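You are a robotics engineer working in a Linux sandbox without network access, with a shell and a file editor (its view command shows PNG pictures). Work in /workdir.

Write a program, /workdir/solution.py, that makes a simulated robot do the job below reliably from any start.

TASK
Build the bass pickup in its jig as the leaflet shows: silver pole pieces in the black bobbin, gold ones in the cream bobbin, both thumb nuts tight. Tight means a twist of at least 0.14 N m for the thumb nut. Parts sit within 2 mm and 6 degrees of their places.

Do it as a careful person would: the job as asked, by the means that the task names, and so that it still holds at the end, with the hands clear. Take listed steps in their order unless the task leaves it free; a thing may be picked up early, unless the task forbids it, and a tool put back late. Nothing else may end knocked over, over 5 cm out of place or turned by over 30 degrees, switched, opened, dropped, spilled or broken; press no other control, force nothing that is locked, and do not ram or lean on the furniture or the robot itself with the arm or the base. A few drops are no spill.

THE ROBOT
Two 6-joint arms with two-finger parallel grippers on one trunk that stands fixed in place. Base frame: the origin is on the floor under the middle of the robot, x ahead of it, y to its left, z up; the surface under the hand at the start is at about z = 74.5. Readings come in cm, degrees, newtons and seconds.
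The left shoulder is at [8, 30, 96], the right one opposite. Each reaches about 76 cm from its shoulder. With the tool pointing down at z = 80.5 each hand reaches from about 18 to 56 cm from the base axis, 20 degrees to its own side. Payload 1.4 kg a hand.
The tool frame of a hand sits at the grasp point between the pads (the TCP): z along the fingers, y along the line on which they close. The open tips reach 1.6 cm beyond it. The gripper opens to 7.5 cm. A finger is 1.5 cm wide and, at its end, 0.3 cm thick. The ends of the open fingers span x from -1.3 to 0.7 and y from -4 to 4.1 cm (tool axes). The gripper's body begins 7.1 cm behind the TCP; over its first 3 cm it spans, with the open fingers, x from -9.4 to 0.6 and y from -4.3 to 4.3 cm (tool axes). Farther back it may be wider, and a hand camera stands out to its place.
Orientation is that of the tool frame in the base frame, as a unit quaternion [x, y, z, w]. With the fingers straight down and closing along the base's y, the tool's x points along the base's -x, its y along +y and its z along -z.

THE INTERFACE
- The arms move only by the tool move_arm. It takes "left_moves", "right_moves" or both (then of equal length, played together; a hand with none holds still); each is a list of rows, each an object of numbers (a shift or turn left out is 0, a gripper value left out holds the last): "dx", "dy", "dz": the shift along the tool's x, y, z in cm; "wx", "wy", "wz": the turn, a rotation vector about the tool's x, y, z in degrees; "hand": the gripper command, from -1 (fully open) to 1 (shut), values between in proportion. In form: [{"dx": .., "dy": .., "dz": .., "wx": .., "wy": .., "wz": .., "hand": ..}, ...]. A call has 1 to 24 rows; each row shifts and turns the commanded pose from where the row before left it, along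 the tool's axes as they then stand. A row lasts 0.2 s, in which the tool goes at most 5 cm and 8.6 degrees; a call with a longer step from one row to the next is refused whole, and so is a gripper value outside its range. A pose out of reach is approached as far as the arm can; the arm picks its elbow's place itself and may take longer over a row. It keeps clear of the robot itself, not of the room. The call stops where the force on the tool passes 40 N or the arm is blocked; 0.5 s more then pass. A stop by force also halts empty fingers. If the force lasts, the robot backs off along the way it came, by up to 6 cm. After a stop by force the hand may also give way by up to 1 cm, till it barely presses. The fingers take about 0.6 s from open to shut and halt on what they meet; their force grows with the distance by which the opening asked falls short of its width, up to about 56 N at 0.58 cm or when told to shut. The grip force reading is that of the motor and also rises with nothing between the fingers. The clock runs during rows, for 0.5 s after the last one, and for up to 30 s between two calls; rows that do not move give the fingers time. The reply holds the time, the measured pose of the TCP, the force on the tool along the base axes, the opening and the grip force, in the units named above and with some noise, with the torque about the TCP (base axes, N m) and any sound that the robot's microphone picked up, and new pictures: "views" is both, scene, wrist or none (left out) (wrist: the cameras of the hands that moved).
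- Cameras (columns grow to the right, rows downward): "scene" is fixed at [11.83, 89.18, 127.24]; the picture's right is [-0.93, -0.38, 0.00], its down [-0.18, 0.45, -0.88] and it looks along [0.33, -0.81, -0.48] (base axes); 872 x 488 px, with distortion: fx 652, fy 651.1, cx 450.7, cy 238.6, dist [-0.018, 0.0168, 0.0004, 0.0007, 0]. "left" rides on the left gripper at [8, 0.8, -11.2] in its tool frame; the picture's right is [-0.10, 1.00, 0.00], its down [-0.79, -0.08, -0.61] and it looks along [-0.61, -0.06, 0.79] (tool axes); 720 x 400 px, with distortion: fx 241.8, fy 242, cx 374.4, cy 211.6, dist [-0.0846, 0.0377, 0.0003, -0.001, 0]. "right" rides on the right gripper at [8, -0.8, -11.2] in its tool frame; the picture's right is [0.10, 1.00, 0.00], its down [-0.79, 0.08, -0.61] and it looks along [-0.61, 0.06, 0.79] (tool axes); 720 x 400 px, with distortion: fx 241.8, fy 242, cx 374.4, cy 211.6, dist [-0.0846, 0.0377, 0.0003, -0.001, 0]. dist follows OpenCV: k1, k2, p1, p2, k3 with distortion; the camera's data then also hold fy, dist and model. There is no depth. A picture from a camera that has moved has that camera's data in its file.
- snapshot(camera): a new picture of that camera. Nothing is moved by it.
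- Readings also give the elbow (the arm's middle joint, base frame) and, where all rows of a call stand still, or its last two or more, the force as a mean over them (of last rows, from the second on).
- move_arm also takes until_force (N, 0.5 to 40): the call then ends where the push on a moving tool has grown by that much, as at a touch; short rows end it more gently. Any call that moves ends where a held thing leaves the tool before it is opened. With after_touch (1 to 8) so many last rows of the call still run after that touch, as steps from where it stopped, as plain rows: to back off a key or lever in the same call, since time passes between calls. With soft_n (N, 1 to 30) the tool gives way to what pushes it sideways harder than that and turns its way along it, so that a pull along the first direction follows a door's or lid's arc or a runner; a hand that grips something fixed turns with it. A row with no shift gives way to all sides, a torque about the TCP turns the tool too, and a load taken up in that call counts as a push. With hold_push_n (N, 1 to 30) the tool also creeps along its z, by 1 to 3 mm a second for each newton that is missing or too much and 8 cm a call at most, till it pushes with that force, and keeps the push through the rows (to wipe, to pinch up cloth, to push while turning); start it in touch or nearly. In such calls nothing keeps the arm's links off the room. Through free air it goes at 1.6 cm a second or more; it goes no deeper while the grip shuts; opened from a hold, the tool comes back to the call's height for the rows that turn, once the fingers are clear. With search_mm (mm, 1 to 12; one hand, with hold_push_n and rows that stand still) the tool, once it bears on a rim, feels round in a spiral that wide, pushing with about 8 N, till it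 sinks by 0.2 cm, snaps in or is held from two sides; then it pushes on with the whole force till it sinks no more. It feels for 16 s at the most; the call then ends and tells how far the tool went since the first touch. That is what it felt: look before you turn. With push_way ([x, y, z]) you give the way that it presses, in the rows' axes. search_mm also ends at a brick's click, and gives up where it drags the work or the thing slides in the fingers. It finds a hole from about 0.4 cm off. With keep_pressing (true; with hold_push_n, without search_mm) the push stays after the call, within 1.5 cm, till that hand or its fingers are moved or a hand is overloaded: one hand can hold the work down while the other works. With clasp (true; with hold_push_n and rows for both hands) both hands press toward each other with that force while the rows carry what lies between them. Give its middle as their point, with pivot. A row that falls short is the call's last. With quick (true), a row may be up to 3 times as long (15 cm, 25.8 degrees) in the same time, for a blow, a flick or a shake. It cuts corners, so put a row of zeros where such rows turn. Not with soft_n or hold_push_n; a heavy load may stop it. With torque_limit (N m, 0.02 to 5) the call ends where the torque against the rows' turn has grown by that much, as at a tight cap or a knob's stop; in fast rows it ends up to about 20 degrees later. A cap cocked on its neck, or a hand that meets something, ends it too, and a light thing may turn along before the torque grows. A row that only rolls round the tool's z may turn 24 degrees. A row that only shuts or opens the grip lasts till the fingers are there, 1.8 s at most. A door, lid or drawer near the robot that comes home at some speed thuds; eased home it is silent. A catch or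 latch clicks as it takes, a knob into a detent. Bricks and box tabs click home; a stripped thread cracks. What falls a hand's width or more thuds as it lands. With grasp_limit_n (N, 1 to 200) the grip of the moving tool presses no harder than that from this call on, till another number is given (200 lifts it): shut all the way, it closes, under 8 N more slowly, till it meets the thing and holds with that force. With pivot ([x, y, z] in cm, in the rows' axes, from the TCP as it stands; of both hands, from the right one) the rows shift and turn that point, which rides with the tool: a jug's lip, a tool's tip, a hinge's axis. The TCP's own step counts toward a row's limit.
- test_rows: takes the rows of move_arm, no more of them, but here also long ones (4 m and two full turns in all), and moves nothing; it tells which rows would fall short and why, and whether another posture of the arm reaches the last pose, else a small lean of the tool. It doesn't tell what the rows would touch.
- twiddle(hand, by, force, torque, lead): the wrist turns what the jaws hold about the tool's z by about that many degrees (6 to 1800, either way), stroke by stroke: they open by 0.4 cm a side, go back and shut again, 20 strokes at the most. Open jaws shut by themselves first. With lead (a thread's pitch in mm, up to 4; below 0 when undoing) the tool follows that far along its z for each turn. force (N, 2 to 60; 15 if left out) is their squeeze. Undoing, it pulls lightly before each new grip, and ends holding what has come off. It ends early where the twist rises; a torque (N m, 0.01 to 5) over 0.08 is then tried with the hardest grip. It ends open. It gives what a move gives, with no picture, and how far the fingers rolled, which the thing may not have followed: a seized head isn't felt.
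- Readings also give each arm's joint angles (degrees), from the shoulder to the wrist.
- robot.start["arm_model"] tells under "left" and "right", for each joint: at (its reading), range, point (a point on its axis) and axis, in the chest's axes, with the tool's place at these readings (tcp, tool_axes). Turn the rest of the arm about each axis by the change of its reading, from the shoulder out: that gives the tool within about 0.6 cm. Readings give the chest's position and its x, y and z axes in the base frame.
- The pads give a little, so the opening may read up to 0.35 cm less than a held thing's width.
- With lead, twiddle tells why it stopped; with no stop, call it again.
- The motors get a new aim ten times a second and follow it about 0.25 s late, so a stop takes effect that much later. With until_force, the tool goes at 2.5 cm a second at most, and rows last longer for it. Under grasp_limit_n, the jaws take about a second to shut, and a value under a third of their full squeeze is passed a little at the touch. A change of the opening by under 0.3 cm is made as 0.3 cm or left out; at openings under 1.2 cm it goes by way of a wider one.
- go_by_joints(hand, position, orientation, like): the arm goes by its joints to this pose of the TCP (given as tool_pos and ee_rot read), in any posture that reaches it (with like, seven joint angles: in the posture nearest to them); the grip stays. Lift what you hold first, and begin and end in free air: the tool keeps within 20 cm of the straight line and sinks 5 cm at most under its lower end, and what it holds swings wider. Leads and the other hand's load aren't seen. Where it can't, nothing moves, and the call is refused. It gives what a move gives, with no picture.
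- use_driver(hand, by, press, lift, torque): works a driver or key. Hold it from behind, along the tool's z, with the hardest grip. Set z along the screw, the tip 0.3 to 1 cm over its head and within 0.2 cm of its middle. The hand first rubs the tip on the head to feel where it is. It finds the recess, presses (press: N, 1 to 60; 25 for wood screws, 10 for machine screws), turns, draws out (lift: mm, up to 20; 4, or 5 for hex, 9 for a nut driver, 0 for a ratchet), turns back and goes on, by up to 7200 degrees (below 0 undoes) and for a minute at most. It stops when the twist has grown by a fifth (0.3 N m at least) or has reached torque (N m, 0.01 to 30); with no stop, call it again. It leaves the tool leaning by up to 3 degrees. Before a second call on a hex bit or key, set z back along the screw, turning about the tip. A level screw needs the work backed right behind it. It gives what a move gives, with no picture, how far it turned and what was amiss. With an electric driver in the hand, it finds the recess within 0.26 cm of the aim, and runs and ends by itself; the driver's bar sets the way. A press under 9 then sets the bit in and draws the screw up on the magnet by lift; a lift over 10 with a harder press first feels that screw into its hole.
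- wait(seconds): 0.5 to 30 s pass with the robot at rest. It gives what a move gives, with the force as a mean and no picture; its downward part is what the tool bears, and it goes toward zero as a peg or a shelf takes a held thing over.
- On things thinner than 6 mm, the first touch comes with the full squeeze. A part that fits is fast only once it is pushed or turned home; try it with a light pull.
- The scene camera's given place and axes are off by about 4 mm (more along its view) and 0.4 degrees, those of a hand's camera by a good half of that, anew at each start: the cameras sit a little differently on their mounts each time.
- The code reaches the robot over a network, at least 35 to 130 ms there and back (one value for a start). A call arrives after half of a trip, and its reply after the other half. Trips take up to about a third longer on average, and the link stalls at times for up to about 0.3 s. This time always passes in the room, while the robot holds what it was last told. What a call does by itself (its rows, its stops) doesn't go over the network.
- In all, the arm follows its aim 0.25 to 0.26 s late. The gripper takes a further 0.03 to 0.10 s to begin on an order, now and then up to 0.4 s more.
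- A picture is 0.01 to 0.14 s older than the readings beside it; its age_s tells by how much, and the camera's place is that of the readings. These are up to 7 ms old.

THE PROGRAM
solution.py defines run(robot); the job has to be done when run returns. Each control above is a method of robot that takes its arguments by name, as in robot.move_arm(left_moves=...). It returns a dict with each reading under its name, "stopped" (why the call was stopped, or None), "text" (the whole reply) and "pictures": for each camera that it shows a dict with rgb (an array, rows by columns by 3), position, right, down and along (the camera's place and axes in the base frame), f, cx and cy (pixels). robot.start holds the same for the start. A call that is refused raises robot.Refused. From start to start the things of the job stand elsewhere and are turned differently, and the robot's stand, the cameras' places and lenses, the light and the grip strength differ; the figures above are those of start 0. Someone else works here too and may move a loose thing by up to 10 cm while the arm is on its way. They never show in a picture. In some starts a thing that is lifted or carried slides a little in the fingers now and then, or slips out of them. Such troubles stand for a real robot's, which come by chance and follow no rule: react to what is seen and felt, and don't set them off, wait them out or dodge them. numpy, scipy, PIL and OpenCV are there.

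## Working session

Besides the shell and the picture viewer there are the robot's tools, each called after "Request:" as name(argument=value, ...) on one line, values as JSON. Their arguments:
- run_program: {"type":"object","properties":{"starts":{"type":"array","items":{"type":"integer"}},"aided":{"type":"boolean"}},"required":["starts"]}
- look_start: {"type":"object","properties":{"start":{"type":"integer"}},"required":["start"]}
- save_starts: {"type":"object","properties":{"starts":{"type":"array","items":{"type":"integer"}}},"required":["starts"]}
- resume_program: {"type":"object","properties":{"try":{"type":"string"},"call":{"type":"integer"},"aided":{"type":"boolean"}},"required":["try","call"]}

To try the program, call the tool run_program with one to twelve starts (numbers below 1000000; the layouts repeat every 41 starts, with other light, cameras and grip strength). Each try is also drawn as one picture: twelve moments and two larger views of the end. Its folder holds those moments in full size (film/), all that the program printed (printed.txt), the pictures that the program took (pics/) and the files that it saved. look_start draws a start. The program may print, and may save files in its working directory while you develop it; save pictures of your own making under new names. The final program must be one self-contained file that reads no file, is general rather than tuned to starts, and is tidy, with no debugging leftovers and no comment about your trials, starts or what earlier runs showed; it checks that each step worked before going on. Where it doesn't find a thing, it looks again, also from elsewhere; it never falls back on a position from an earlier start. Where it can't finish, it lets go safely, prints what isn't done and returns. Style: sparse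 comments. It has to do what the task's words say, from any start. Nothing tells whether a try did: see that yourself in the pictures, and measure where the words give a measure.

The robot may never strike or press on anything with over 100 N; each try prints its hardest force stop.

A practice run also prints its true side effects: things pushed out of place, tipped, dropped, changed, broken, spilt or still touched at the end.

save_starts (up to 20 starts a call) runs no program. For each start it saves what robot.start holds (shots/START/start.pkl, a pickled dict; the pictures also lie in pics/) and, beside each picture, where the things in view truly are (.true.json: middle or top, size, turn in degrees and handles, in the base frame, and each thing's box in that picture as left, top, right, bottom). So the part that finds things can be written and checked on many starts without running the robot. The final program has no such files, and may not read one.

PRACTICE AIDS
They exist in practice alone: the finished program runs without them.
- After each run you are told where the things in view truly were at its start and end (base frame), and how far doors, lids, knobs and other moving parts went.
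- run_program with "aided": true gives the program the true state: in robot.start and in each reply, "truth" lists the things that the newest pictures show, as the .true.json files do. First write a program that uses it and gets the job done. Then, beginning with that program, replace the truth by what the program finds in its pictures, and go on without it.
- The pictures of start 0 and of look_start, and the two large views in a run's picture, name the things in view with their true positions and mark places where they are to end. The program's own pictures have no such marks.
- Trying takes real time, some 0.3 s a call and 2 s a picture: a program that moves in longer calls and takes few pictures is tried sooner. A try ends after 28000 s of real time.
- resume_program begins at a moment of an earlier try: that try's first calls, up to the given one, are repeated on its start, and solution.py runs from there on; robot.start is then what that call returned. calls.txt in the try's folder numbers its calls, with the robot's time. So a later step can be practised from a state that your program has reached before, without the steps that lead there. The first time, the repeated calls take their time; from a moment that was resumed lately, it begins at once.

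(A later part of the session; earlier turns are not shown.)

```bash
cd /workdir; cat src/detect.py; cat tmp/ed.py tmp/sv.py tmp/routes.py tmp/far2.py src/dbg.py
```

```text
from room import *


def ray_image(view):
    u, v = np.meshgrid(np.arange(-4.5, view.w + 8, 8), np.arange(-4.5, view.h + 8, 8))
    d = np.float32(view.rays(np.stack([u, v], -1))).reshape(*u.shape, 3)
    return cv2.resize(d, None, fx=8, fy=8, interpolation=cv2.INTER_LINEAR)[8:8 + view.h, 8:8 + view.w]


def grown(mask, pixels):
    return cv2.dilate(np.uint8(mask), cv2.getStructuringElement(cv2.MORPH_ELLIPSE, (2 * pixels + 1,) * 2)) > 0


def local_median(view, mask, size):
    """The median colour of the masked pixels round each pixel; the others are set to a checker that leaves it unchanged."""
    small, mask = view.img[1::3, 1::3], mask[1::3, 1::3]
    checker = 255 * (np.indices(mask.shape).sum(0) % 2)
    out = cv2.medianBlur(np.uint8(np.where(mask[..., None], small, checker[..., None])), size)
    out[cv2.blur(np.float32(mask), (size, size)) < 0.06] = np.median(small[mask], 0) if mask.any() else 0
    return cv2.resize(np.float32(out), (view.w, view.h))


def foreground(view, board):
    """How surely each pixel shows a loose thing, and whether that can be told there."""
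    d, eye = ray_image(view), np.float32(view.T[:3, 3])
    table, felt, rack = (eye + d * ((z - eye[2]) / np.minimum(d[..., 2:], -0.05)) for z in (TABLE, 0.0, RACKS[0][1][2]))
    x, y = felt[..., 0], np.abs(felt[..., 1])
    on_board, on_rack = hits_box(eye, table, *BOARD, 2), hits_box(eye, table, *RACKS[0], 2) | hits_box(eye, table, *RACKS[1], 2)
    on_felt = (np.abs(x) < 13.09) & (y < 30.58) & ~on_rack
    label = (x > -13.05) & (x < -11.15) & (y < 7.55)
    holes = (np.hypot(rack[..., 0] + 6, (np.abs(rack[..., 1]) - 11.9) % 4.2 - 2.1) < 0.55) & on_rack
    hand = np.zeros(d.shape[:2], bool)
    for tool_pose, width in view.hands:
        hidden = behind_hand(tool_pose, width, eye, table[1::3, 1::3].reshape(-1, 3)).reshape(table[1::3, 1::3].shape[:2])
        hand |= grown(cv2.resize(np.uint8(hidden), (view.w, view.h), interpolation=cv2.INTER_NEAREST), 3)
    hidden = hand | (d[..., 2] > -0.2) | (np.abs(table[..., :2]) > (42, 50)).any(-1) | (table[..., 0] > 21) & (np.abs(table[..., 1]) < 33)
    for lo, hi in [BEAM] + POSTS:
        hidden |= grown(hits_box(np.float32(move(board, eye)), np.float32(move(board, table)), lo, hi, 1.05), 4)
    wood = is_wood(view.img)
    hue = (view.img[..., 2] + 10) / (view.img[..., 0] + 10)
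    hue /= np.median(hue[wood & ~hidden & ~on_felt]) if (wood & ~hidden & ~on_felt).any() else 0.5
    brass = (hue < 0.62) & ~hidden
    unknown = grown(label | holes | hits_box(eye, table, *JIG, 2) | hits_box(eye, table, *JIG_RIM, 2), 2) | hidden
    unknown |= grown((table[..., 0] > 16.5) & (np.abs(table[..., 1]) < 33) & (hue > 1.2), 2)
    here, odd = np.log(view.img + 10), np.full(d.shape[:2], 99.0, np.float32)
    for mask, plain, slack in ((~on_board, wood, 1.0), (on_felt, is_felt(view.img), 1.0), (on_rack, wood, 1.3),
                               (on_board & ~on_felt & ~on_rack, wood, 2.0)):
        change = here - np.log(local_median(view, mask & plain & ~unknown, 31) + 10)
        light = change.mean(-1)
        measure = np.sqrt((np.maximum(light, 0) / 0.3) ** 2 + (np.minimum(light, 0) / 0.65) ** 2
                          + ((change[..., 0] - change[..., 1]) / 0.16) ** 2 + ((change[..., 2] - change[..., 1]) / 0.2) ** 2) / slack
        odd = np.where(grown(mask, 1), np.minimum(odd, measure), odd)
    loose = np.maximum(odd ** 4 / (1 + odd ** 4), brass & unknown)
    return cv2.morphologyEx(loose, cv2.MORPH_OPEN, np.ones((3, 3))), ~unknown | brass


def silhouette(shape, T, view):
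    mask = np.zeros((view.h, view.w), np.uint8)
    for solid in shape.solids:
        uv = view.project(move(T, solid.points))
        if (uv > -2000).all():
            cv2.fillConvexPoly(mask, cv2.convexHull(np.int32(np.round(uv * 8))), 1, shift=3)
    return mask > 0


def resting(shape, rest, x):
    """Poses at x, y, heading and tilt (two angles), each let down until it touches; a tilt that nothing props is taken back."""
    shares = np.array([1.0, 0.8, 0.5, 0.0] if x[:, 3:].any() else [0.0])
    tilts = (shares[:, None, None] * np.c_[x[:, 3:], 0 * x[:, 0]]).reshape(-1, 3)
    x = np.tile(x, (len(shares), 1))
    T = np.tile(np.eye(4), (len(x), 1, 1))
    T[:, :3, :3] = (Rotation.from_rotvec(x[:, 2:3] * [0, 0, 1], True) * Rotation.from_rotvec(tilts, True)).as_matrix() @ rest
    T[:, :2, 3] = x[:, :2]
    points = np.r_[shape.points, shape.skin[:, :3]]
    P = placed(np.float32(T), np.float32(points[(points @ rest.T)[:, 2] < 0.1][::2]))
    inner = P[..., :2] + 0.15 * unit(x[:, None, :2] - P[..., :2]) * (np.abs(tilts).max(1) < 10)[:, None, None]
    T[:, 2, 3] = (support(inner[..., 0], inner[..., 1]) - P[..., 2]).max(1)
    T = T.reshape(len(shares), -1, 4, 4)
    return T[np.argmax(np.diff(T[..., 2, 3], axis=0, append=99) > 0, 0), np.arange(T.shape[1])]


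class Evidence:
    """What the views show of loose things that are not yet accounted for."""

    def __init__(self, views, board):
        self.views, self.maps = views, []
        for view in views:
            loose, known = foreground(view, board)
            near = np.minimum((25 * ray_image(view)[..., 2] / view.T[2, 3]) ** 2, 1)
            near[[0, -1]], near[:, [0, -1]] = 0, 0
            self.maps.append(np.float32(np.dstack([loose * known * near, known * near])))

    def explain(self, shape, T):
        for view, loose in zip(self.views, self.maps):
            loose[grown(silhouette(shape, T, view), 2)] = 0

    def at(self, k, P):
        view = self.views[k]
        return view.sample(self.maps[k], view.pixels(np.float32(P - view.T[:3, 3]) @ np.float32(view.T[:3, :3])))

    def peaks(self, height, radius, count):
        """Places where a thing of this size may lie."""
        cell = max(0.2, radius / 4)
        x, y = np.meshgrid(np.arange(-36, 21, cell), np.arange(-48, 48, cell))
        P = np.dstack([x, y, support(x, y) + height])
        sums = sum(self.at(k, P) for k in range(len(self.views)))
        layer = sums[..., 0] / (sums[..., 1] + 0.3) * (P[..., 2] < height + 1)
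        size = radius / cell
        blob = np.dot(np.dstack([cv2.GaussianBlur(layer, (0, 0), k * size, borderType=cv2.BORDER_CONSTANT) for k in (0.6, 2)]), np.float32([1, -0.8]))
        top = (blob == cv2.dilate(blob, np.ones((int(3 * size) | 1,) * 2))) & (blob > 0.04) & (x < 17.5) & (np.hypot(x - 1, y - 52) > 13)
        return P[top][np.argsort(-blob[top])[:count], :2]

    def best_views(self, centre, count):
        around = centre + lattice([-1, 0, 1], [-1, 0, 1], [0])
        worth = np.array([(self.at(k, around)[:, 1].mean() + 0.02) * unit(view.T[:3, 3] - centre)[2] * in_sight(view, around).mean()
                          for k, view in enumerate(self.views)])
        return [k for k in np.argsort(-worth)[:count] if worth[k] > 0]

    def cover(self, shape, T, chosen, grow=0.0):
        """For poses T, the loose and the judged area inside the silhouettes."""
        scale = 1 + 2 * grow / shape.size
        P, N, sums = placed(T, shape.skin[:, :3] * scale), (shape.skin[:, 3:] * scale.prod() / scale) @ np.swapaxes(T[:, :3, :3], 1, 2), 0
        for k in chosen:
            eye = self.views[k].T[:3, 3]
            facing = (N * unit(eye - P)).sum(-1)
            if P[..., 2].min() < 0:
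                facing *= ~hits_box(eye, P, *BOARD, 0.995)
            sums = sums + self.at(k, P) * np.maximum(facing, 0)[..., None]
        if shape is POLE and not grow and T[0, 2, 2] > 0.9:
            # The side of a silver pole mirrors what it stands on, so it counts only if it shows.
            side = shape.skin[:, 5] == 0
            sums[:, side] *= ((sums[:, side] @ [1, -0.6]).sum(1) > 0)[:, None, None]
        return sums.sum(1)

    def search(self, shape, rest, tilt, seed, known, rng):
        """The best pose near seed, first by silhouettes and then by edges, and how good it is."""
        chosen = self.best_views(np.r_[seed, 0.5], 7)
        if not chosen:
            return 0.0, None
        spread = np.array([0.3 * shape.radius, 0.3 * shape.radius, 25, tilt, tilt])
        x = np.r_[seed, 0, 0, 0] + rng.normal(size=(400, 5)) * spread * [1, 1, 15, 1, 1]
        for _ in range(9):
            T = resting(shape, rest, x)
            sums = self.cover(shape, T, chosen)
            loose, judged = sums.T
            score = loose - 0.45 * judged
            best = np.argsort(-score)[:8]
            spread = spread * 0.7
            x = np.r_[x[best], x[np.repeat(best, 10)] + rng.normal(size=(80, 5)) * spread]
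        if score[best[0]] < 0.1:
            return 0.0, None
        views, x = [self.views[k] for k in chosen[:6]], x[0]
        fits = [T[best[0]]]
        if shape is not POLE:
            spread, x = np.array([0.1 * shape.radius, 0.1 * shape.radius, 6, 0.7 * tilt, 0.7 * tilt]), x[None]
            for count in (800, 300, 150, 80):
                x = np.r_[x, x[rng.integers(len(x), size=count)] + rng.normal(size=(count, 5)) * spread]
                T = resting(shape, rest, x)
                x, spread = x[np.argsort(-edge_scores(shape, T, views, known))[:6]], spread / 2
            fits.append(resting(shape, rest, x)[0])
        spread = np.diag([0.5 + tilt / 8, 0.5 + tilt / 8, 6, 0.25, 0.25, 0.05]) ** 2
        T, _, share = max((fit_part(shape, T, spread, views, 0.3, known) for T in fits), key=lambda fit: fit[2])
        inside, snug, wide = (self.cover(shape, T[None], chosen, grow)[0] for grow in (0.0, 0.1, 0.6))
        full, around = inside[0] / (inside[1] + 0.1), (wide - snug)[0] / (abs(wide - snug)[1] + 1)
        return share + 0.3 * (full - np.clip(around, 0, 1)), T

    def find(self, shape, count, known, misses=()):
        """The likeliest places of so many parts of this shape; a place where the fingers found nothing counts less."""
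        rng = np.random.default_rng(0)
        candidates = [self.search(shape, rest, tilt, seed, known, rng) for rest, height, radius, tilt in RESTS[shape.name]
                      for seed in self.peaks(height, radius, 2 * count + 3)]
        candidates = [(quality - 0.1 * sum(np.linalg.norm(T[:3, 3] - p) < 0.6 for p in misses), T) for quality, T in candidates if quality > 0.3]
        found = []
        for quality, T in sorted(candidates, key=lambda c: -c[0]):
            clash = any(overlap(shape, T, *other) for other in known + [(shape, at) for at in found])
            DEBUG.append((shape, quality, T, clash, len(found) < count))  # dev
            if quality > 0.45 and len(found) < count and not clash:
                found.append(T)
                self.explain(shape, T)
        return found


DEBUG = []  # dev
UPRIGHT, LYING, NUT_LYING, UPTURNED = (rot([0, angle, 0]) for angle in (0, 90, 79.5, 180))
# How each part may rest: its turn, the height and size of its trace, and how far it may tilt.
RESTS = {"cover": [(UPRIGHT, 1.2, 3.0, 6)], "bobbin": [(UPRIGHT, 0.9, 2.2, 18), (LYING, 1.2, 2.0, 5)],
         "nut": [(NUT_LYING, 1.1, 0.9, 12), (UPRIGHT, 2.3, 0.9, 0), (UPTURNED, 0.9, 0.9, 0)],
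         "pole": [(UPRIGHT, 2.15, 0.45, 0), (LYING, 0.5, 0.55, 10)]}


def overlap(shape, T, other, at):
    P = move(inv(at) @ T, 0.8 * shape.skin[:, :3])
    return np.min([s.distance(P) for s in other.solids]) < -0.1


def in_sight(view, P):
    uv = view.project(P)
    seen = (uv > 2).all(1) & (uv < [view.w - 3, view.h - 3]).all(1)
    for tool_pose, width in view.hands:
        seen &= ~behind_hand(tool_pose, width, view.T[:3, 3], P)
    return seen


def paleness(shape, T, views):
    """Above 0 for a silver pole or a cream bobbin, by its median colour against the wood's. Slanting views glare, so they come last."""
    normals = unit(shape.skin[:, 3:])
    P, N = move(T, shape.skin[:, :3] * (0.8 + 0.2 * np.abs(normals))), normals @ T[:3, :3].T
    telling, seen = np.abs(normals[:, 2]) > 0 if shape is BOBBIN else N[:, 2] > 0.5, []
    for view in views:
        facing = (N * unit(view.T[:3, 3] - P)).sum(1)
        on = telling & (facing > 0.15) & in_sight(view, P)
        if on.any():
            seen.append(((facing[on] ** 2).sum() / np.linalg.norm(view.T[:3, 3] - T[:3, 3]), view, P[on]))
    seen = [(view.sample(view.img, view.project(P)) + 5) / (np.median(view.img[is_wood(view.img)], 0) + 5)
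            for worth, view, P in sorted(seen, key=lambda s: -s[0])[:3] if worth > 0.4 * max(s[0] for s in seen)]
    if not seen:
        return 0.0
    c = np.median(np.concatenate(seen), 0)
    return math.log(c[2] / c[0] / 0.9 if shape is POLE else c[1] / 0.75)

def sub(f,a,b,n=1):
    f='/workdir/src/'+f; s=open(f).read(); assert a in s,(f,a); open(f,'w').write(s.replace(a,b,n))
def between(f,a,b,new):
    f='/workdir/src/'+f; s=open(f).read(); i=s.index(a); j=s.index(b,i) if b else len(s); open(f,'w').write(s[:i]+new+s[j:])
import sys; sys.path.insert(0,'/workdir/src')
from xp import *
# sv.py run centre half cols calls...
run=sys.argv[1]; c=eval(sys.argv[2]); half=float(sys.argv[3]); cols=int(sys.argv[4])
mont([overlay(loadv('/workdir/runs/%s/v%04d.view'%(run,int(k)))[0],[],c,half,1320//cols if cols>2 else 500,raw=True) for k in sys.argv[5:]],cols,labels=sys.argv[5:])
import sys; sys.path.insert(0,'/workdir/src'); sys.path.insert(0,'/workdir/tmp')
from xp import *
import bench,json,glob
Arm.sync=lambda s:None
class Fake:
    def __init__(s,i): s.start=pickle.load(open(f'/workdir/shots/{i}/start.pkl','rb'))
sh={s.name:s for s in (POLE,NUT,BOBBIN,COVER)}
lim=float(sys.argv[1])
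for n in sys.argv[2:]:
    j=Job(Fake(n)); B,K=pickle.load(open(f'/workdir/tmp/known_{n}.pkl','rb')); print('==',n,j.board[:2,3],len(K))
    for name,T,c in K:
        p=next(p for p in j.parts if p.shape is sh[name] and p.pose is None); p.pose=T
    for p in j.parts:
        if p.pose is None: continue
        goal=frame(None,{'bobbin':(.8,.4,3.9),'cover':(0,0,4.1),'nut':(0,STUD,4.5),'pole':(ROW,2.85,3.9)}[p.shape.name])
        out=[]; bench.note=lambda *a:out.append(' '.join(map(str,a)))
        try:
            j.route(p,goal)
            if float(out[0].split('cost ')[1].split()[0])>lim: print(out[0].replace('  ',' '))
        except Trouble as t: print(t,p.pose[:3,3],p.pose[:3,2],move(j.board,p.pose[:3,3]))
import sys; sys.path.insert(0,'/workdir/src'); sys.path.insert(0,'/workdir/tmp')
from xp import *
import bench,json,glob
Arm.sync=lambda s:None
Arm.look=lambda s,p=None:None
import rig
class Fake:
    def __init__(s,i): s.start=pickle.load(open(f'/workdir/shots/{i}/start.pkl','rb'))
def items(i): return list({(t['name'],tuple(t['centre'])):t for f in glob.glob(f'/workdir/shots/{i}/pics/*.true.json') for t in json.load(open(f))['things']}.values())
def ideal(i):
    it=items(i)
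    if not any(t['name']=='pickup kit board' for t in it):
        b=[t for t in it if t['name']=='pickup baseplate'][0]; it.append(dict(b,name='pickup kit board'))
    B=true_board(it); rig.find_board=lambda v:B; j=Job(Fake(i))
    for t in it:
        if t['name'] not in SH: continue
        sh=SH[t['name']]; c=move(inv(B),t['centre']); yaw=t['yaw']-rotvec(B[:3,:3])[2]
        if sh in (BOBBIN,COVER):
            T=frame(rot([0,0,yaw+90]),c)
            if t['tilt']>80: T=T@frame(rot([0,90,0]))
            elif t['tilt']>2:
                Ts=[frame(rot([0,0,a])@rot([t['tilt'],0,0])@rot([0,0,-a])@T[:3,:3],c) for a in range(0,360,3)]
                def pen(T): P=move(T,np.r_[sh.points,sh.skin[:,:3]]); return np.maximum(support(P[:,0],P[:,1])-P[:,2],0).max()
                T=min(Ts,key=pen)
        else: T=frame(rot([0,0,yaw])@rot([0,t['tilt'],0]),c)
        p=next((p for p in j.parts if p.shape is sh and p.pose is None),None)
        if p: p.pose=T; p.sharp=True
    return j
GOAL={'bobbin':(.8,.4,3.9),'cover':(0,0,4.1),'nut':(0,STUD,4.5),'pole':(ROW,2.85,3.9)}
if __name__=='__main__':
  for i in range(41):
    j=ideal(i)
    for p in j.parts:
        if p.pose is None: continue
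        b=move(j.board,p.pose[:3,3]); v=min((b[:2]-(6,s*30) for s in (1,-1)),key=np.linalg.norm); r=np.linalg.norm(v)
        j.map_room(p); g=GRASPS[p.shape.name]
        c=min((reach_costs(a,j.room,g,p.pose)[0]+g.costs).min() for a in j.arms.values())
        if c>5:
            ax=(j.board@p.pose)[:2,1]; a=np.degrees(np.arccos(abs(unit(ax)@unit(v))))
            print(i,'jig %.0f'%j.board[0,3],p.shape.name,p.pose[:3,3].round(1),'base',b[:2].round(1),'r %.1f'%r,'axis-radial %.0f'%a,'tilt %.0f'%np.degrees(np.arccos(p.pose[2,2])),'cost %.1f'%c,flush=True)
from shapes import *
from mont import *
np.set_printoptions(precision=2,suppress=True,linewidth=220)
def overlay(view,items,centre,half=3.0,size=240,others=(),g=.7,raw=False):
    """zoomed crop round a world point with the model edges drawn"""
    c=view.project(np.array(centre,float)); r=half*view.f[0]/np.linalg.norm(np.array(centre)-view.T[:3,3]); k=size/(2*r)
    M=np.array([[k,0,size/2-k*c[0]],[0,k,size/2-k*c[1]]])
    im=cv2.warpAffine(view.rgb[...,::-1],M,(size,size),flags=cv2.INTER_CUBIC); im=(255*(im/255.)**g).astype(np.uint8)
    if not raw:
      for shape,T in items:
        for a in visible_edges(shape,T,view,others)[1]:
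            p=M@np.r_[a,1]
            if abs(p).max()<2000: cv2.circle(im,tuple(np.int32(p*8)),8,(255,0,255),-1,cv2.LINE_AA,3)
    return im
def ang(T):
    return np.r_[T[:3,3],rotvec(T[:3,:3])]
SH={'wound bobbin':BOBBIN,'pole piece':POLE,'thumb nut':NUT,'bass pickup cover':COVER}
def true_board(items):
    b=[t for t in items if t['name']=='pickup kit board'][0]
    return frame(rot([0,0,b['yaw']+90]),(*b['centre'][:2],75.4))
def truth_of(V):
    seen={}; B=true_board([t for v in V for t in v.truth])
    for v in V:
        for t in v.truth:
            if t['name'] in SH:
                c=np.array(t['centre']); k=[k for k in seen if k[0]==t['name'] and np.linalg.norm(np.array(k[1])-c)<.8]
                seen[k[0] if k else (t['name'],tuple(c))]=t
    return [(SH[t['name']],move(inv(B),t['centre']),t['tilt']) for t in seen.values()]
```

View /workdir/start0/pics/000_scene.png

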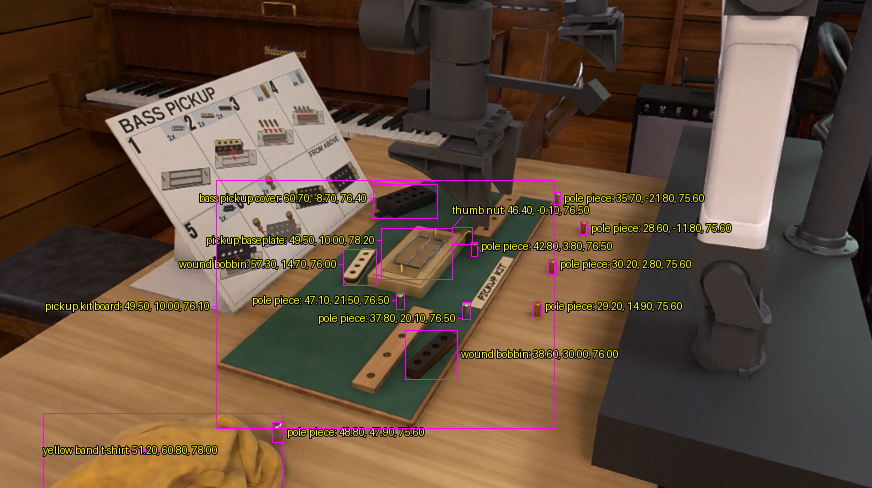

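```bash
cd /workdir; ls runs | tail -12; ./lg 053_start0 "stroke" 170 | awk 'NR%4==1' | head -40; ./lg 053_start8 "stroke" 170 | tail -8
```

```text
047_start0
048_start0
049_start0
050_start0
051_start0
052_start0
053_start0
053_start1
053_start2
053_start8
054_start8
055_start8
== 053_start0
  stroke 120 33 [0.02, -0.08, 0.08] [-7.1, 3.2, 0.2] 2.06 31.5 [ 0.06 -0.04  0.12] [-0.16 -0.05  0.02 -0.3 ] (array([ 0. , -6.1,  4.4]), 36.0)
  stroke 120 33 [0.04, -0.14, 0.07] [-9.6, 3.9, 0.0] 2.06 32.1 [0.01 0.07 0.07] [-0.01 -0.02 -0.11 -0.16] (array([ 0. , -6.2,  4.3]), -82.0)
  stroke 120 33 [0.07, -0.07, 0.09] [-8.3, 2.8, -0.3] 2.06 31.6 [0.03 0.02 0.08] [ 0.08  0.01 -0.04 -0.09] (array([ 0. , -6.2,  4.2]), 158.0)
  stroke 120 33 [0.1, 0.02, 0.09] [-7.2, 2.6, -0.8] 2.06 30.5 [-0.    0.03 -0.16] [ 0.37  0.    0.09 -0.35] (array([ 0. , -6.2,  4.1]), 40.0)
  stroke 119 33 [-0.01, -0.1, 0.14] [-9.1, 4.4, 0.5] 2.06 32.1 [-0.02 -0.03  0.13] [ 0.56 -0.04  0.03 -0.22] (array([ 0. , -6.2,  4.1]), 90.0)
  stroke 119 51 [0.02, -0.04, 0.06] [-7.9, 2.7, 0.7] 2.06 55.8 [ 0.01 -0.07  0.03] [ 0.92 -0.07 -0.05 -0.28] (array([-0.1, -6.2,  4.1]), -20.0)
  stroke 120 33 [0.03, -0.17, 0.07] [-8.9, 2.9, 0.6] 2.06 31.1 [ 0.1  -0.01 -0.  ] [-0.18  0.05 -0.05 -0.14] (array([0. , 6. , 4.5]), -106.0)
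  stroke 120 33 [0.0, -0.07, 0.08] [-6.4, 2.1, 0.1] 2.06 31.6 [-0.01  0.07 -0.  ] [-0.3   0.04 -0.14 -0.  ] (array([0.1, 6. , 4.4]), 135.0)
  stroke 120 33 [0.11, 0.07, 0.05] [-4.3, 0.2, 1.2] 2.06 31.3 [-0.02  0.02  0.14] [ 0.27  0.12 -0.01  0.16] (array([0.1, 6. , 4.3]), 17.0)
  stroke 120 33 [-0.01, 0.1, 0.06] [0.0, -1.1, 1.4] 2.06 31.3 [ 0.03  0.06 -0.04] [ 0.19  0.08 -0.03 -0.  ] (array([0. , 6. , 4.2]), -102.0)
  stroke 119 33 [0.06, 0.03, 0.2] [-6.1, 2.2, 1.1] 2.06 30.4 [-0.02  0.08 -0.05] [ 0.77  0.02 -0.07 -0.04] (array([0. , 6. , 4.1]), 140.0)
  stroke 119 33 [-0.04, 0.16, 0.09] [9.7, -2.2, 0.3] 2.06 29.4 [-0.08  0.07 -0.02] [0.42 0.17 0.15 0.07] (array([0.1, 6. , 4.2]), 120.0)
  stroke 120 33 [-0.09, 0.0, 0.08] [4.3, -0.6, 0.4] 2.08 30.9 [-0.02 -0.03 -0.02] [ 0.21  0.19  0.15 -0.1 ] (array([0.1, 6. , 4.1]), 1.0)
  stroke 119 33 [-0.08, 0.19, 0.01] [9.1, -2.0, -0.1] 2.06 29.9 [ 0.02  0.01 -0.15] [ 0.36  0.18  0.11 -0.1 ] (array([0.1, 6. , 4.1]), -119.0)
  stroke 119 33 [-0.04, 0.13, 0.04] [6.9, -2.3, 0.0] 2.06 32.0 [-0.01  0.05  0.1 ] [ 0.89  0.16  0.18 -0.03] (array([0.1, 6. , 4.1]), 123.0)
  stroke 119 33 [0.05, 0.09, 0.18] [9.1, -1.9, -0.6] 2.06 29.7 [-0.01 -0.03  0.12] [ 1.06  0.16  0.07 -0.11] (array([0.1, 6. , 4.1]), 100.0)
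  stroke 119 33 [-0.01, 0.04, 0.1] [4.8, -1.3, -2.0] 2.06 30.7 [ 0.1  -0.07 -0.09] [ 1.31  0.12  0.12 -0.12] (array([0.1, 6. , 4.1]), 100.0)
  stroke 119 39 [0.1, 0.1, 0.17] [9.6, -2.9, -1.6] 2.06 32.2 [-0.02 -0.05  0.03] [0.85 0.22 0.23 0.09] (array([0.1, 6. , 4.1]), 100.0)
  stroke 118 45 [0.0, -0.06, 0.34] [0.3, -1.0, 1.0] 2.06 42.1 [-0.06  0.01  0.11] [2.18 0.19 0.36 0.01] (array([0.1, 6.1, 4.1]), 94.0)
```

```bash
cd /workdir; for s in 0 8; do ./lg 053_start$s "stroke|<<< thumb" 190 | grep -B9 "<<< thumb" | sed 's/(array//; s/  */ /g' | cut -c1-150; done
```

```text
 stroke 120 33 [0.01, -0.01, 0.04] [-9.0, 3.4, 0.4] 2.06 29.5 [-0.11 0.04 0.02] [ 0.15 -0.03 0.15 -0.22] ([ 0. , -6.1, 4.1]), 161.0)
 stroke 119 33 [-0.03, -0.05, 0.18] [-8.9, 2.8, -0.2] 2.06 31.8 [ 0.1 -0.09 0.05] [ 0.78 -0.06 -0.01 -0.29] ([ 0. , -6.1, 4.1]), 111.0)
 stroke 119 33 [-0.01, -0.1, 0.14] [-9.1, 4.4, 0.5] 2.06 32.1 [-0.02 -0.03 0.13] [ 0.56 -0.04 0.03 -0.22] ([ 0. , -6.2, 4.1]), 90.0)
 stroke 120 39 [-0.05, -0.08, 0.05] [-8.0, 3.2, -0.8] 2.06 33.4 [-0.02 0. 0.12] [ 0.27 -0.05 0.02 -0.2 ] ([ 0. , -6.2, 4.1]), 74.0)
 stroke 119 45 [0.01, -0.07, 0.12] [-3.6, 1.4, -0.1] 2.03 43.5 [-0.08 0.13 0.18] [ 0.37 -0.07 0.01 -0.23] ([ 0. , -6.2, 4.1]), 57.0)
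 stroke 119 51 [-0.13, -0.17, 0.26] [-8.5, 3.2, 0.4] 2.03 55.8 [ 0.05 -0.02 0.01] [ 0.96 -0.07 -0.09 -0.25] ([-0.1, -6.1, 4.1]), 15.0)
 stroke 119 51 [0.02, -0.04, 0.06] [-7.9, 2.7, 0.7] 2.06 55.8 [ 0.01 -0.07 0.03] [ 0.92 -0.07 -0.05 -0.28] ([-0.1, -6.2, 4.1]), -20.0)
 stroke 119 57 [-0.04, -0.11, 0.28] [-6.0, 1.8, -1.3] 2.03 56.1 [ 0.1 -0.08 -0.04] [ 0.65 -0.1 -0.04 -0.22] ([-0.1, -6.2, 4.1]), -54.0)
 stroke 119 57 [-0.11, -0.09, 0.25] [-6.2, 0.7, 0.7] 2.03 55.5 [-0.07 0.01 -0.01] [ 0.87 -0.06 -0.12 -0.23] ([-0.1, -6.2, 4.1]), -74.0)
<<< thumb nut 1 True call 709 t 1020 cpu 85 12:00
--
 stroke 120 33 [-0.13, -0.21, 0.08] [-8.8, 2.6, 0.0] 2.06 31.5 [-0.06 0.03 0.06] [ 0.01 0.09 -0.03 0.01] ([0. , 6. , 4.2]), 18.0)
 stroke 120 33 [-0.01, 0.1, 0.06] [0.0, -1.1, 1.4] 2.06 31.3 [ 0.03 0.06 -0.04] [ 0.19 0.08 -0.03 -0. ] ([0. , 6. , 4.2]), -102.0)
 stroke 120 33 [0.04, -0.15, 0.05] [-7.0, 1.5, -0.2] 2.06 31.7 [0.12 0.1 0.03] [-0.05 0.02 -0.06 0.05] ([0. , 6. , 4.2]), 138.0)
 stroke 121 33 [-0.11, -0.09, 0.05] [2.2, -0.6, 1.8] 2.06 30.2 [-0.01 0.15 -0.05] [-0.09 0.12 -0.05 -0.05] ([0. , 6. , 4.1]), 18.0)
 stroke 120 33 [0.01, -0.05, 0.04] [-1.0, 1.0, 0.6] 2.06 31.4 [ 0.01 0.11 -0.03] [ 0.26 0.04 -0.05 0.01] ([0. , 6. , 4.1]), -101.0)
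 stroke 119 33 [0.06, 0.03, 0.2] [-6.1, 2.2, 1.1] 2.06 30.4 [-0.02 0.08 -0.05] [ 0.77 0.02 -0.07 -0.04] ([0. , 6. , 4.1]), 140.0)
 stroke 119 33 [0.03, 0.05, 0.17] [-3.1, 1.6, 0.8] 2.06 31.2 [-0.01 0.15 -0.05] [ 1.13 0.09 -0.08 -0.1 ] ([0.1, 6. , 4.1]), 121.0)
 stroke 119 33 [0.02, 0.0, 0.23] [1.1, -0.1, -0.8] 2.06 29.2 [0.1 0.13 0.04] [ 1.44 0.15 -0.03 -0.01] ([0.1, 6. , 4.1]), 120.0)
 stroke 119 33 [-0.11, -0.1, 0.24] [-9.0, 0.8, 0.5] 2.06 32.0 [ 0.08 0.05 -0. ] [ 0.8 0.01 -0.18 -0.17] ([0.1, 6. , 4.1]), 120.0)
<<< thumb nut 2 True call 878 t 1353 cpu 102 12:11
 stroke 120 33 [-0.01, -0.18, 0.17] [-10.8, 3.5, 0.7] 2.08 31.9 [ 0.01 0.05 -0.05] [ 0.3 -0.01 -0.08 -0.14] ([ 0. , -6.1, 4.1]), -137.0)
 stroke 119 33 [0.04, -0.1, 0.18] [-1.6, -1.4, 1.2] 2.08 31.6 [ 0.06 0.1 -0.03] [ 1.01 0.01 -0.08 -0.12] ([ 0. , -6.1, 4.1]), 179.0)
 stroke 119 33 [0.05, -0.03, 0.14] [-6.2, 4.3, -0.5] 2.08 30.9 [-0.03 0.1 -0.06] [ 0.59 -0.05 -0.07 -0.16] ([ 0. , -6.2, 4.1]), 158.0)
 stroke 120 39 [0.01, -0.04, 0.06] [-1.2, 1.5, 4.1] 2.06 32.5 [ 0.16 -0.03 0.04] [ 0.2 -0.01 -0.1 -0.1 ] ([ 0. , -6.2, 4.1]), 140.0)
 stroke 120 45 [-0.07, -0.02, 0.16] [-8.5, 4.0, 0.5] 2.06 41.5 [-0.06 0.07 -0.09] [ 0.22 -0.06 -0.21 -0.25] ([-0.1, -6.2, 4.1]), 125.0)
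 stroke 119 51 [-0.03, 0.03, 0.22] [-6.3, 2.5, 1.0] 2.04 53.9 [ 0.07 0.08 -0.02] [ 1.43 -0.09 -0.15 -0.34] ([-0.1, -6.2, 4.1]), 109.0)
 stroke 119 51 [0.09, -0.08, 0.08] [-9.9, 3.6, 2.4] 2.06 54.0 [0.08 0.07 0.03] [ 0.75 -0.02 -0.14 -0.21] ([-0.1, -6.2, 4.1]), 94.0)
 stroke 119 57 [-0.08, 0.01, 0.16] [2.5, -1.7, 0.7] 2.04 54.0 [ 0.03 -0.01 -0. ] [ 0.8 -0.05 -0.14 -0.01] ([-0.1, -6.2, 4.1]), 80.0)
 stroke 119 63 [0.08, -0.02, 0.34] [-3.4, 0.2, 3.9] 2.06 54.4 [0.13 0.06 0.09] [ 1.62 -0.07 -0.12 -0.1 ] ([-0.1, -6.2, 4.1]), 69.0)
<<< thumb nut 1 True call 667 t 981 cpu 111 11:58
--
 stroke 119 33 [-0.06, 0.08, 0.09] [-1.2, 0.0, 0.8] 2.06 30.8 [ 0.03 -0.1 -0.04] [ 0.51 0.09 0.26 -0.08] ([0.1, 6. , 4.2]), -121.0)
 stroke 119 33 [-0.04, 0.16, 0.09] [9.7, -2.2, 0.3] 2.06 29.4 [-0.08 0.07 -0.02] [0.42 0.17 0.15 0.07] ([0.1, 6. , 4.2]), 120.0)
 stroke 120 33 [-0.09, 0.0, 0.08] [4.3, -0.6, 0.4] 2.08 30.9 [-0.02 -0.03 -0.02] [ 0.21 0.19 0.15 -0.1 ] ([0.1, 6. , 4.1]), 1.0)
 stroke 119 33 [-0.08, 0.19, 0.01] [9.1, -2.0, -0.1] 2.06 29.9 [ 0.02 0.01 -0.15] [ 0.36 0.18 0.11 -0.1 ] ([0.1, 6. , 4.1]), -119.0)
 stroke 119 33 [-0.04, 0.13, 0.04] [6.9, -2.3, 0.0] 2.06 32.0 [-0.01 0.05 0.1 ] [ 0.89 0.16 0.18 -0.03] ([0.1, 6. , 4.1]), 123.0)
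 stroke 119 33 [0.05, 0.09, 0.18] [9.1, -1.9, -0.6] 2.06 29.7 [-0.01 -0.03 0.12] [ 1.06 0.16 0.07 -0.11] ([0.1, 6. , 4.1]), 100.0)
 stroke 119 33 [-0.01, 0.04, 0.1] [4.8, -1.3, -2.0] 2.06 30.7 [ 0.1 -0.07 -0.09] [ 1.31 0.12 0.12 -0.12] ([0.1, 6. , 4.1]), 100.0)
 stroke 119 39 [0.1, 0.1, 0.17] [9.6, -2.9, -1.6] 2.06 32.2 [-0.02 -0.05 0.03] [0.85 0.22 0.23 0.09] ([0.1, 6. , 4.1]), 100.0)
 stroke 118 45 [0.0, -0.06, 0.34] [0.3, -1.0, 1.0] 2.06 42.1 [-0.06 0.01 0.11] [2.18 0.19 0.36 0.01] ([0.1, 6.1, 4.1]), 94.0)
<<< thumb nut 2 True call 857 t 1315 cpu 126 12:09
```

```bash
cd /workdir; ./lg 053_start2 "" | grep -v "^  off\|^  refit\|^found" | head -70 | cut -c1-190; ls runs/053_start2/*.view | sed 's/.*\/v//; s/.view//' | tr '\n' ' '
```

```text
== 053_start2
stud [-0.01 -6.1   2.95] 0.524185738137639 [(array([0. , 0. , 2.8]), -90.0)]
stud [-0.03  6.08  2.95] 0.5126216872726357 [(array([0. , 0. , 2.8]), -90.0)]
>>> cream bobbin
route bobbin [9.13 8.99 0.67] left cost 4.7 direct inf to [-25.63   0.12  -0.25] [0. 0. 1.] G [-29.36 -29.36 -86.48] [ 0.   -0.73  1.37]
  paleness 0.88 -> 0.75
  closed 2.1 2.2
  in hand [ 0.15 -0.02  1.4 ] [-0.61  0.   -0.79]
carry cost [0.52]
  held bobbin shares [0.68 0.26 0.23] [ 0.07 -0.17 -0.12  0.    0.    0.  ] 99 TRUE[0.02 0.17 0.16] t2 y-30 #71
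  lower [ 0.51 -0.01 -0.09 -0.04  0.2  -0.06]
  held bobbin shares [0.67 0.27 0.24] [ 0.05  0.01 -0.01  0.   -0.   -0.  ] 96 TRUE[0.   0.2  0.14] t1 y-30 #73
  lower [ 0.21 -0.29 -0.13 -0.    0.06  0.  ]
route bobbin [-25.64   0.38  -0.22] right cost 0.8 direct 0.8 to [0.62 0.45 3.92] [-0.17 -0.04  0.98] G [  0. -25.   0.] [-0.39  0.    2.01]
  paleness 0.79 -> 0.60
  closed 4.59 4.7
  in hand [0.49 0.02 2.1 ] [-0.41 -0.   -0.91]
carry cost [0.37]
!! stopped stopped in row 4 (right hand): the held thing left the tool; the commanded pose is now the measured one 94
Trying again: stopped in row 4 (right hand): the held thing left the tool; the commanded pose is now the measured one
route bobbin [-26.34   0.35  -0.26] right cost 1.2 direct 1.2 to [0.62 0.45 3.92] [-0.17 -0.04  0.98] G [  0. -30.   0.] [-0.47  0.    1.96]
  paleness 0.77 -> 0.76
  closed 4.59 4.7
  in hand [0.54 0.02 2.06] [-0.51 -0.01 -0.86]
carry cost [0.55]
  held bobbin shares [0.73 0.2  0.19] [0.03 0.96 0.03 0.01 0.   0.01] 286 TRUE[-0.01 -0.02 -0.03] t9 y1 #114
  held bobbin shares [0.63 0.21 0.18] [-0.01 -0.14 -0.05 -0.   -0.    0.  ] 273 TRUE[-0.02 -0.02 -0.05] t9 y0 #116
  held bobbin shares [0.53 0.2  0.25] [-0.03 -1.38  0.14 -0.02 -0.   -0.01] 278 TRUE[-0.   -0.04 -0.07] t9 y0 #118
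  in jig [ 0.13 -0.58  0.07 -0.16  0.17  0.38] [0.2  0.64 0.45 0.6  0.36 0.33] TRUE[-0.01 -0.06 -0.03] t0 y0 #126
Trying again: the bobbin is not down in its place
route bobbin [1.01 0.16 3.33] right cost 1.5 direct 1.5 to [0.62 0.45 3.92] [-0.17 -0.04  0.98] G [  0. -35.   0.] [-0.53  0.    1.93]
  paleness 0.76 -> 0.66
  closed 4.59 4.7
  in hand [0.57 0.02 1.83] [-0.58 -0.   -0.81]
carry cost [0.89]
  held bobbin shares [0.62 0.24 0.17] [-0.02  0.35 -0.02  0.01  0.    0.  ] 316 TRUE[-0.02 -0.05  0.02] t9 y-1 #137
  held bobbin shares [0.67 0.25 0.23] [-0.03  0.26 -0.04  0.   -0.   -0.  ] 257 TRUE[-0.03 -0.05 -0.01] t9 y-1 #139
  held bobbin shares [0.61 0.23 0.21] [ 0.06  0.06  0.08  0.   -0.01 -0.  ] 213 TRUE[-0.09  0.01 -0.01] t9 y-1 #141
  in jig [ 0.06 -0.   -0.49 -0.3   0.17  0.42] [0.19 0.61 0.41 0.56 0.29 0.25] TRUE[ 0.03 -0.06 -0.07] t0 y0 #149
Trying again: the bobbin is not down in its place
route bobbin [0.87 0.16 3.37] left cost 2.2 direct 2.2 to [0.62 0.45 3.92] [-0.17 -0.04  0.98] G [  0. -40.   0.] [-0.6   0.    1.89]
  paleness 0.66 -> 0.78
  closed 0.0 4.7
Trying again: the bobbin was missed by the fingers
Trying again: a bobbin is lost
On the way to a viewpoint: the arm fell short
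Trying again: no bobbin is to be found
Trying again: no bobbin is to be found
Trying again: no bobbin is to be found
<<< cream bobbin False call 752 t 1021 cpu 239 11:50
0000 0001 0005 0007 0009 0011 0013 0015 0017 0019 0021 0023 0026 0028 0030 0032 0034 0036 0038 0040 0042 0044 0046 0048 0050 0052 0055 0057 0059 0061 0063 0065 0067 0071 0073 0078 0080 0084 0086 0088 0090 0092 0100 0102 0104 0106 0108 0110 0114 0116 0118 0124 0126 0128 0130 0132 0134 0137 0139 0141 0147 0149 0152 0154 0156 0158 0160 0162 0164 0166 0172 0174 0176 0178 0180 0182 0184 0186 0188 0190 0192 0194 0196 0198 0200 0202 0204 0206 0208 0210 0212 0215 0218 0220 0222 0224 0226 0228 0230 0232 0234 0236 0238 0240 0242 0244 0246 0248 0251 0253 0255 0257 0259 0261 0263 0265 0267 0269 0271 0273 0275 0277 0279 0281 0283 0285 0287 0289 0292 0294 0296 0298 0300 0302 0304 0306 0308 0310 0312 0314 0316 0318 0320 0322 0324 0326 0328 0330 0333 0335 0337 0339 0341 0343 0345 0347 0349 0351 0354 0356 0358 0360 0362 0364 0366 0368 0370 0372 0375 0377 0379 0381 0383 0385 0387 0389 0391 0393 0395 0397 0399 0401 0403 0405 0408 0410 0412 0414 0416 0418 0420 0422 0424 0426 0428 0430 0432 0434 0436 0438 0441 0443 0445 0447 0449 0451 0453 0455 0457 0459 0461 0463 0465 0467 0469 0471 0473 0475 0477 0479 0482 0484 0486 0488 0490 0492 0494 0496 0498 0500 0502 0504 0506 0508 0510 0512 0514 0516 0518 0520 0523 0525 0527 0529 0531 0533 0535 0537 0539 0541 0544 0546 0548 0550 0552 0554 0556 0558 0560 0562 0565 0567 0569 0571 0573 0575 0577 0579 0581 0583 0585 0587 0589 0591 0593 0595 0598 0600 0602 0604 0606 0608 0610 0612 0614 0616 0618 0620 0622 0624 0626 0628 0631 0633 0635 0637 0639 0641 0643 0645 0647 0649 0651 0653 0655 0657 0659 0661 0663 0665 0667 0669 0672 0674 0676 0678 0680 0682 0684 0686 0688 0690 0692 0694 0696 0698 0700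 0702 0704 0706 0708 0710 0713 0715 0717 0719 0721 0723 0725 0727 0729 0731 0734 0736 0738 0740 0742 0744 0746 0748 0750 0752 
```

```bash
cd /workdir; python tmp/sv.py 053_start2 "(0,0,2.6)" 6.5 3 48 50 118 124 126 141
```

```text
(no output)
```

View /workdir/tmp/m.png

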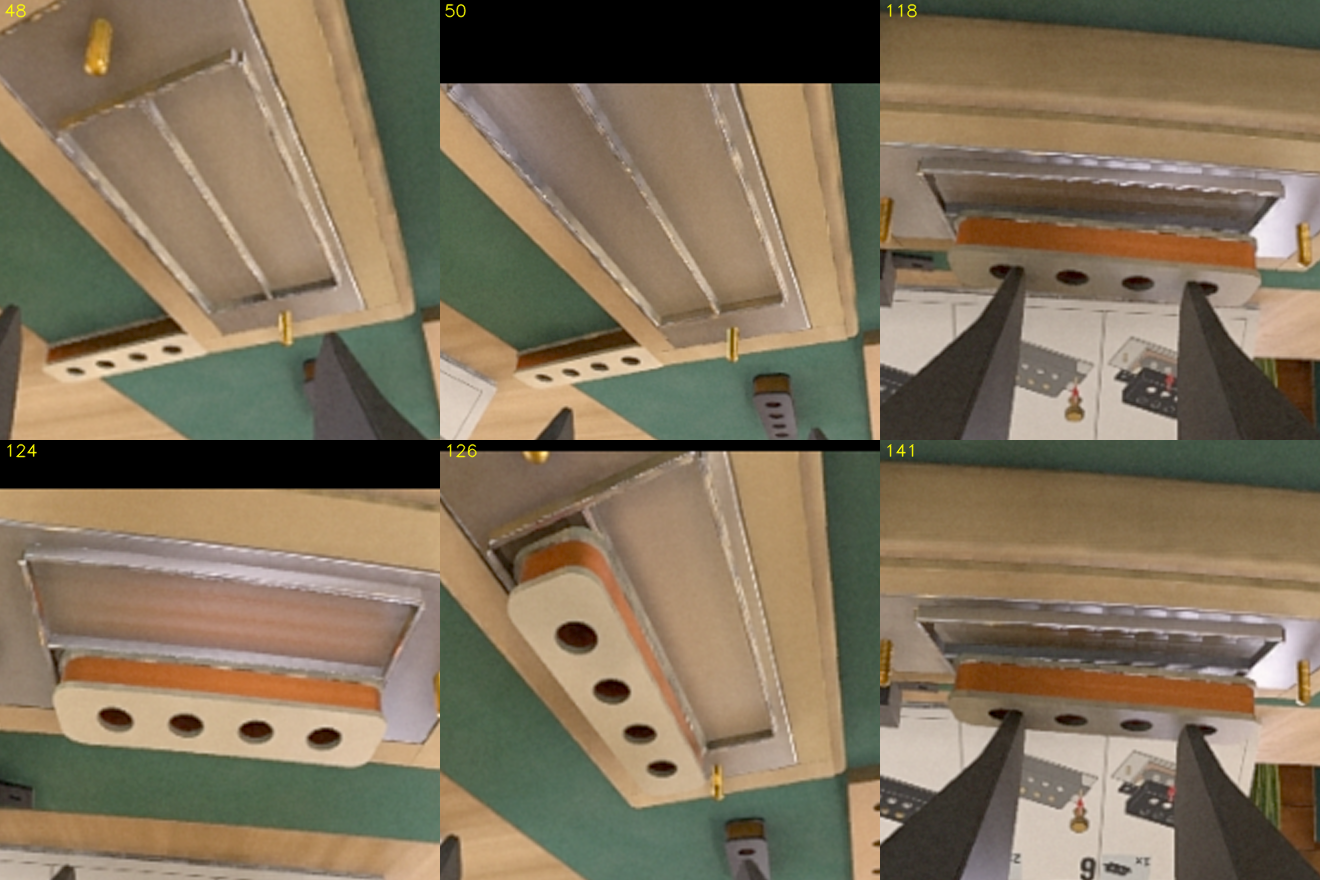

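```bash
cd /workdir; ./lg 053_start2 "" | sed -n '/route bobbin \[0.87/,/missed/p' | cut -c1-190; python tmp/sv.py 053_start2 "(1,0,3)" 6 3 158 162 166 172 174 176
```

```text
route bobbin [0.87 0.16 3.37] left cost 2.2 direct 2.2 to [0.62 0.45 3.92] [-0.17 -0.04  0.98] G [  0. -40.   0.] [-0.6   0.    1.89]
  refit bobbin share 0.59 [ 0.02 -0.29  0.2   0.03  0.01 -0.  ] [195] TRUE[ 0.   -0.07 -0.07] t0 y0 #152
  off [ 0.12  0.33  0.38 -0.84 -0.3  -2.44] [-35.31  48.44  72.11  20.63  20.4   34.7 ]
  refit bobbin share 0.60 [ 0.08 -0.21  0.23 -0.    0.   -0.  ] [255] TRUE[ 0.01 -0.07 -0.07] t0 y0 #154
  off [ 0.24  0.59 -0.02 -0.84 -0.24 -0.4 ] [-35.65  50.1   74.23  16.72  21.09  35.3 ]
  refit bobbin share 0.59 [ 0.05 -0.1   0.2   0.02  0.01  0.  ] [234] TRUE[-0.01 -0.08 -0.07] t0 y0 #156
  off [ 0.12  0.53  0.06 -0.74 -0.17 -0.32] [-35.84  50.04  74.18  16.81  21.49  35.5 ]
  refit bobbin share 0.59 [ 0.04 -0.05  0.03 -0.   -0.01 -0.  ] [237] TRUE[-0.01 -0.07 -0.06] t0 y0 #158
  off [ 0.24  0.47  0.04 -0.75 -0.17 -0.31] [-35.8   50.07  74.13  16.84  21.41  35.59]
  refit bobbin share 0.60 [-0.02 -0.09 -0.08  0.01  0.   -0.  ] [231] TRUE[-0.02 -0.08 -0.06] t0 y0 #160
  off [ 0.15  0.75 -0.1  -0.81 -0.09 -0.38] [-35.9   50.07  74.12  16.63  21.81  35.6 ]
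  refit bobbin share 0.57 [-0.    0.09  0.06 -0.    0.   -0.  ] [243] TRUE[-0.01 -0.08 -0.06] t0 y0 #162
  off [-0.02  0.59 -0.05 -0.67 -0.18 -0.19] [-35.89  50.08  74.42  16.62  21.71  35.6 ]
  refit bobbin share 0.57 [ 0.03 -0.02  0.13 -0.    0.   -0.  ] [244] TRUE[-0.01 -0.08 -0.05] t0 y0 #164
  off [-0.06  0.54  0.06 -0.64 -0.2  -0.18] [-35.93  50.03  74.49  16.68  21.79  35.6 ]
  refit bobbin share 0.56 [ 0.02  0.    0.05  0.   -0.   -0.  ] [246] TRUE[-0.02 -0.08 -0.05] t0 y0 #166
  off [-0.02  0.53  0.12 -0.64 -0.21 -0.18] [-35.9   50.07  74.48  16.69  21.7   35.6 ]
  paleness 0.66 -> 0.78
  closed 0.0 4.7
Trying again: the bobbin was missed by the fingers
```

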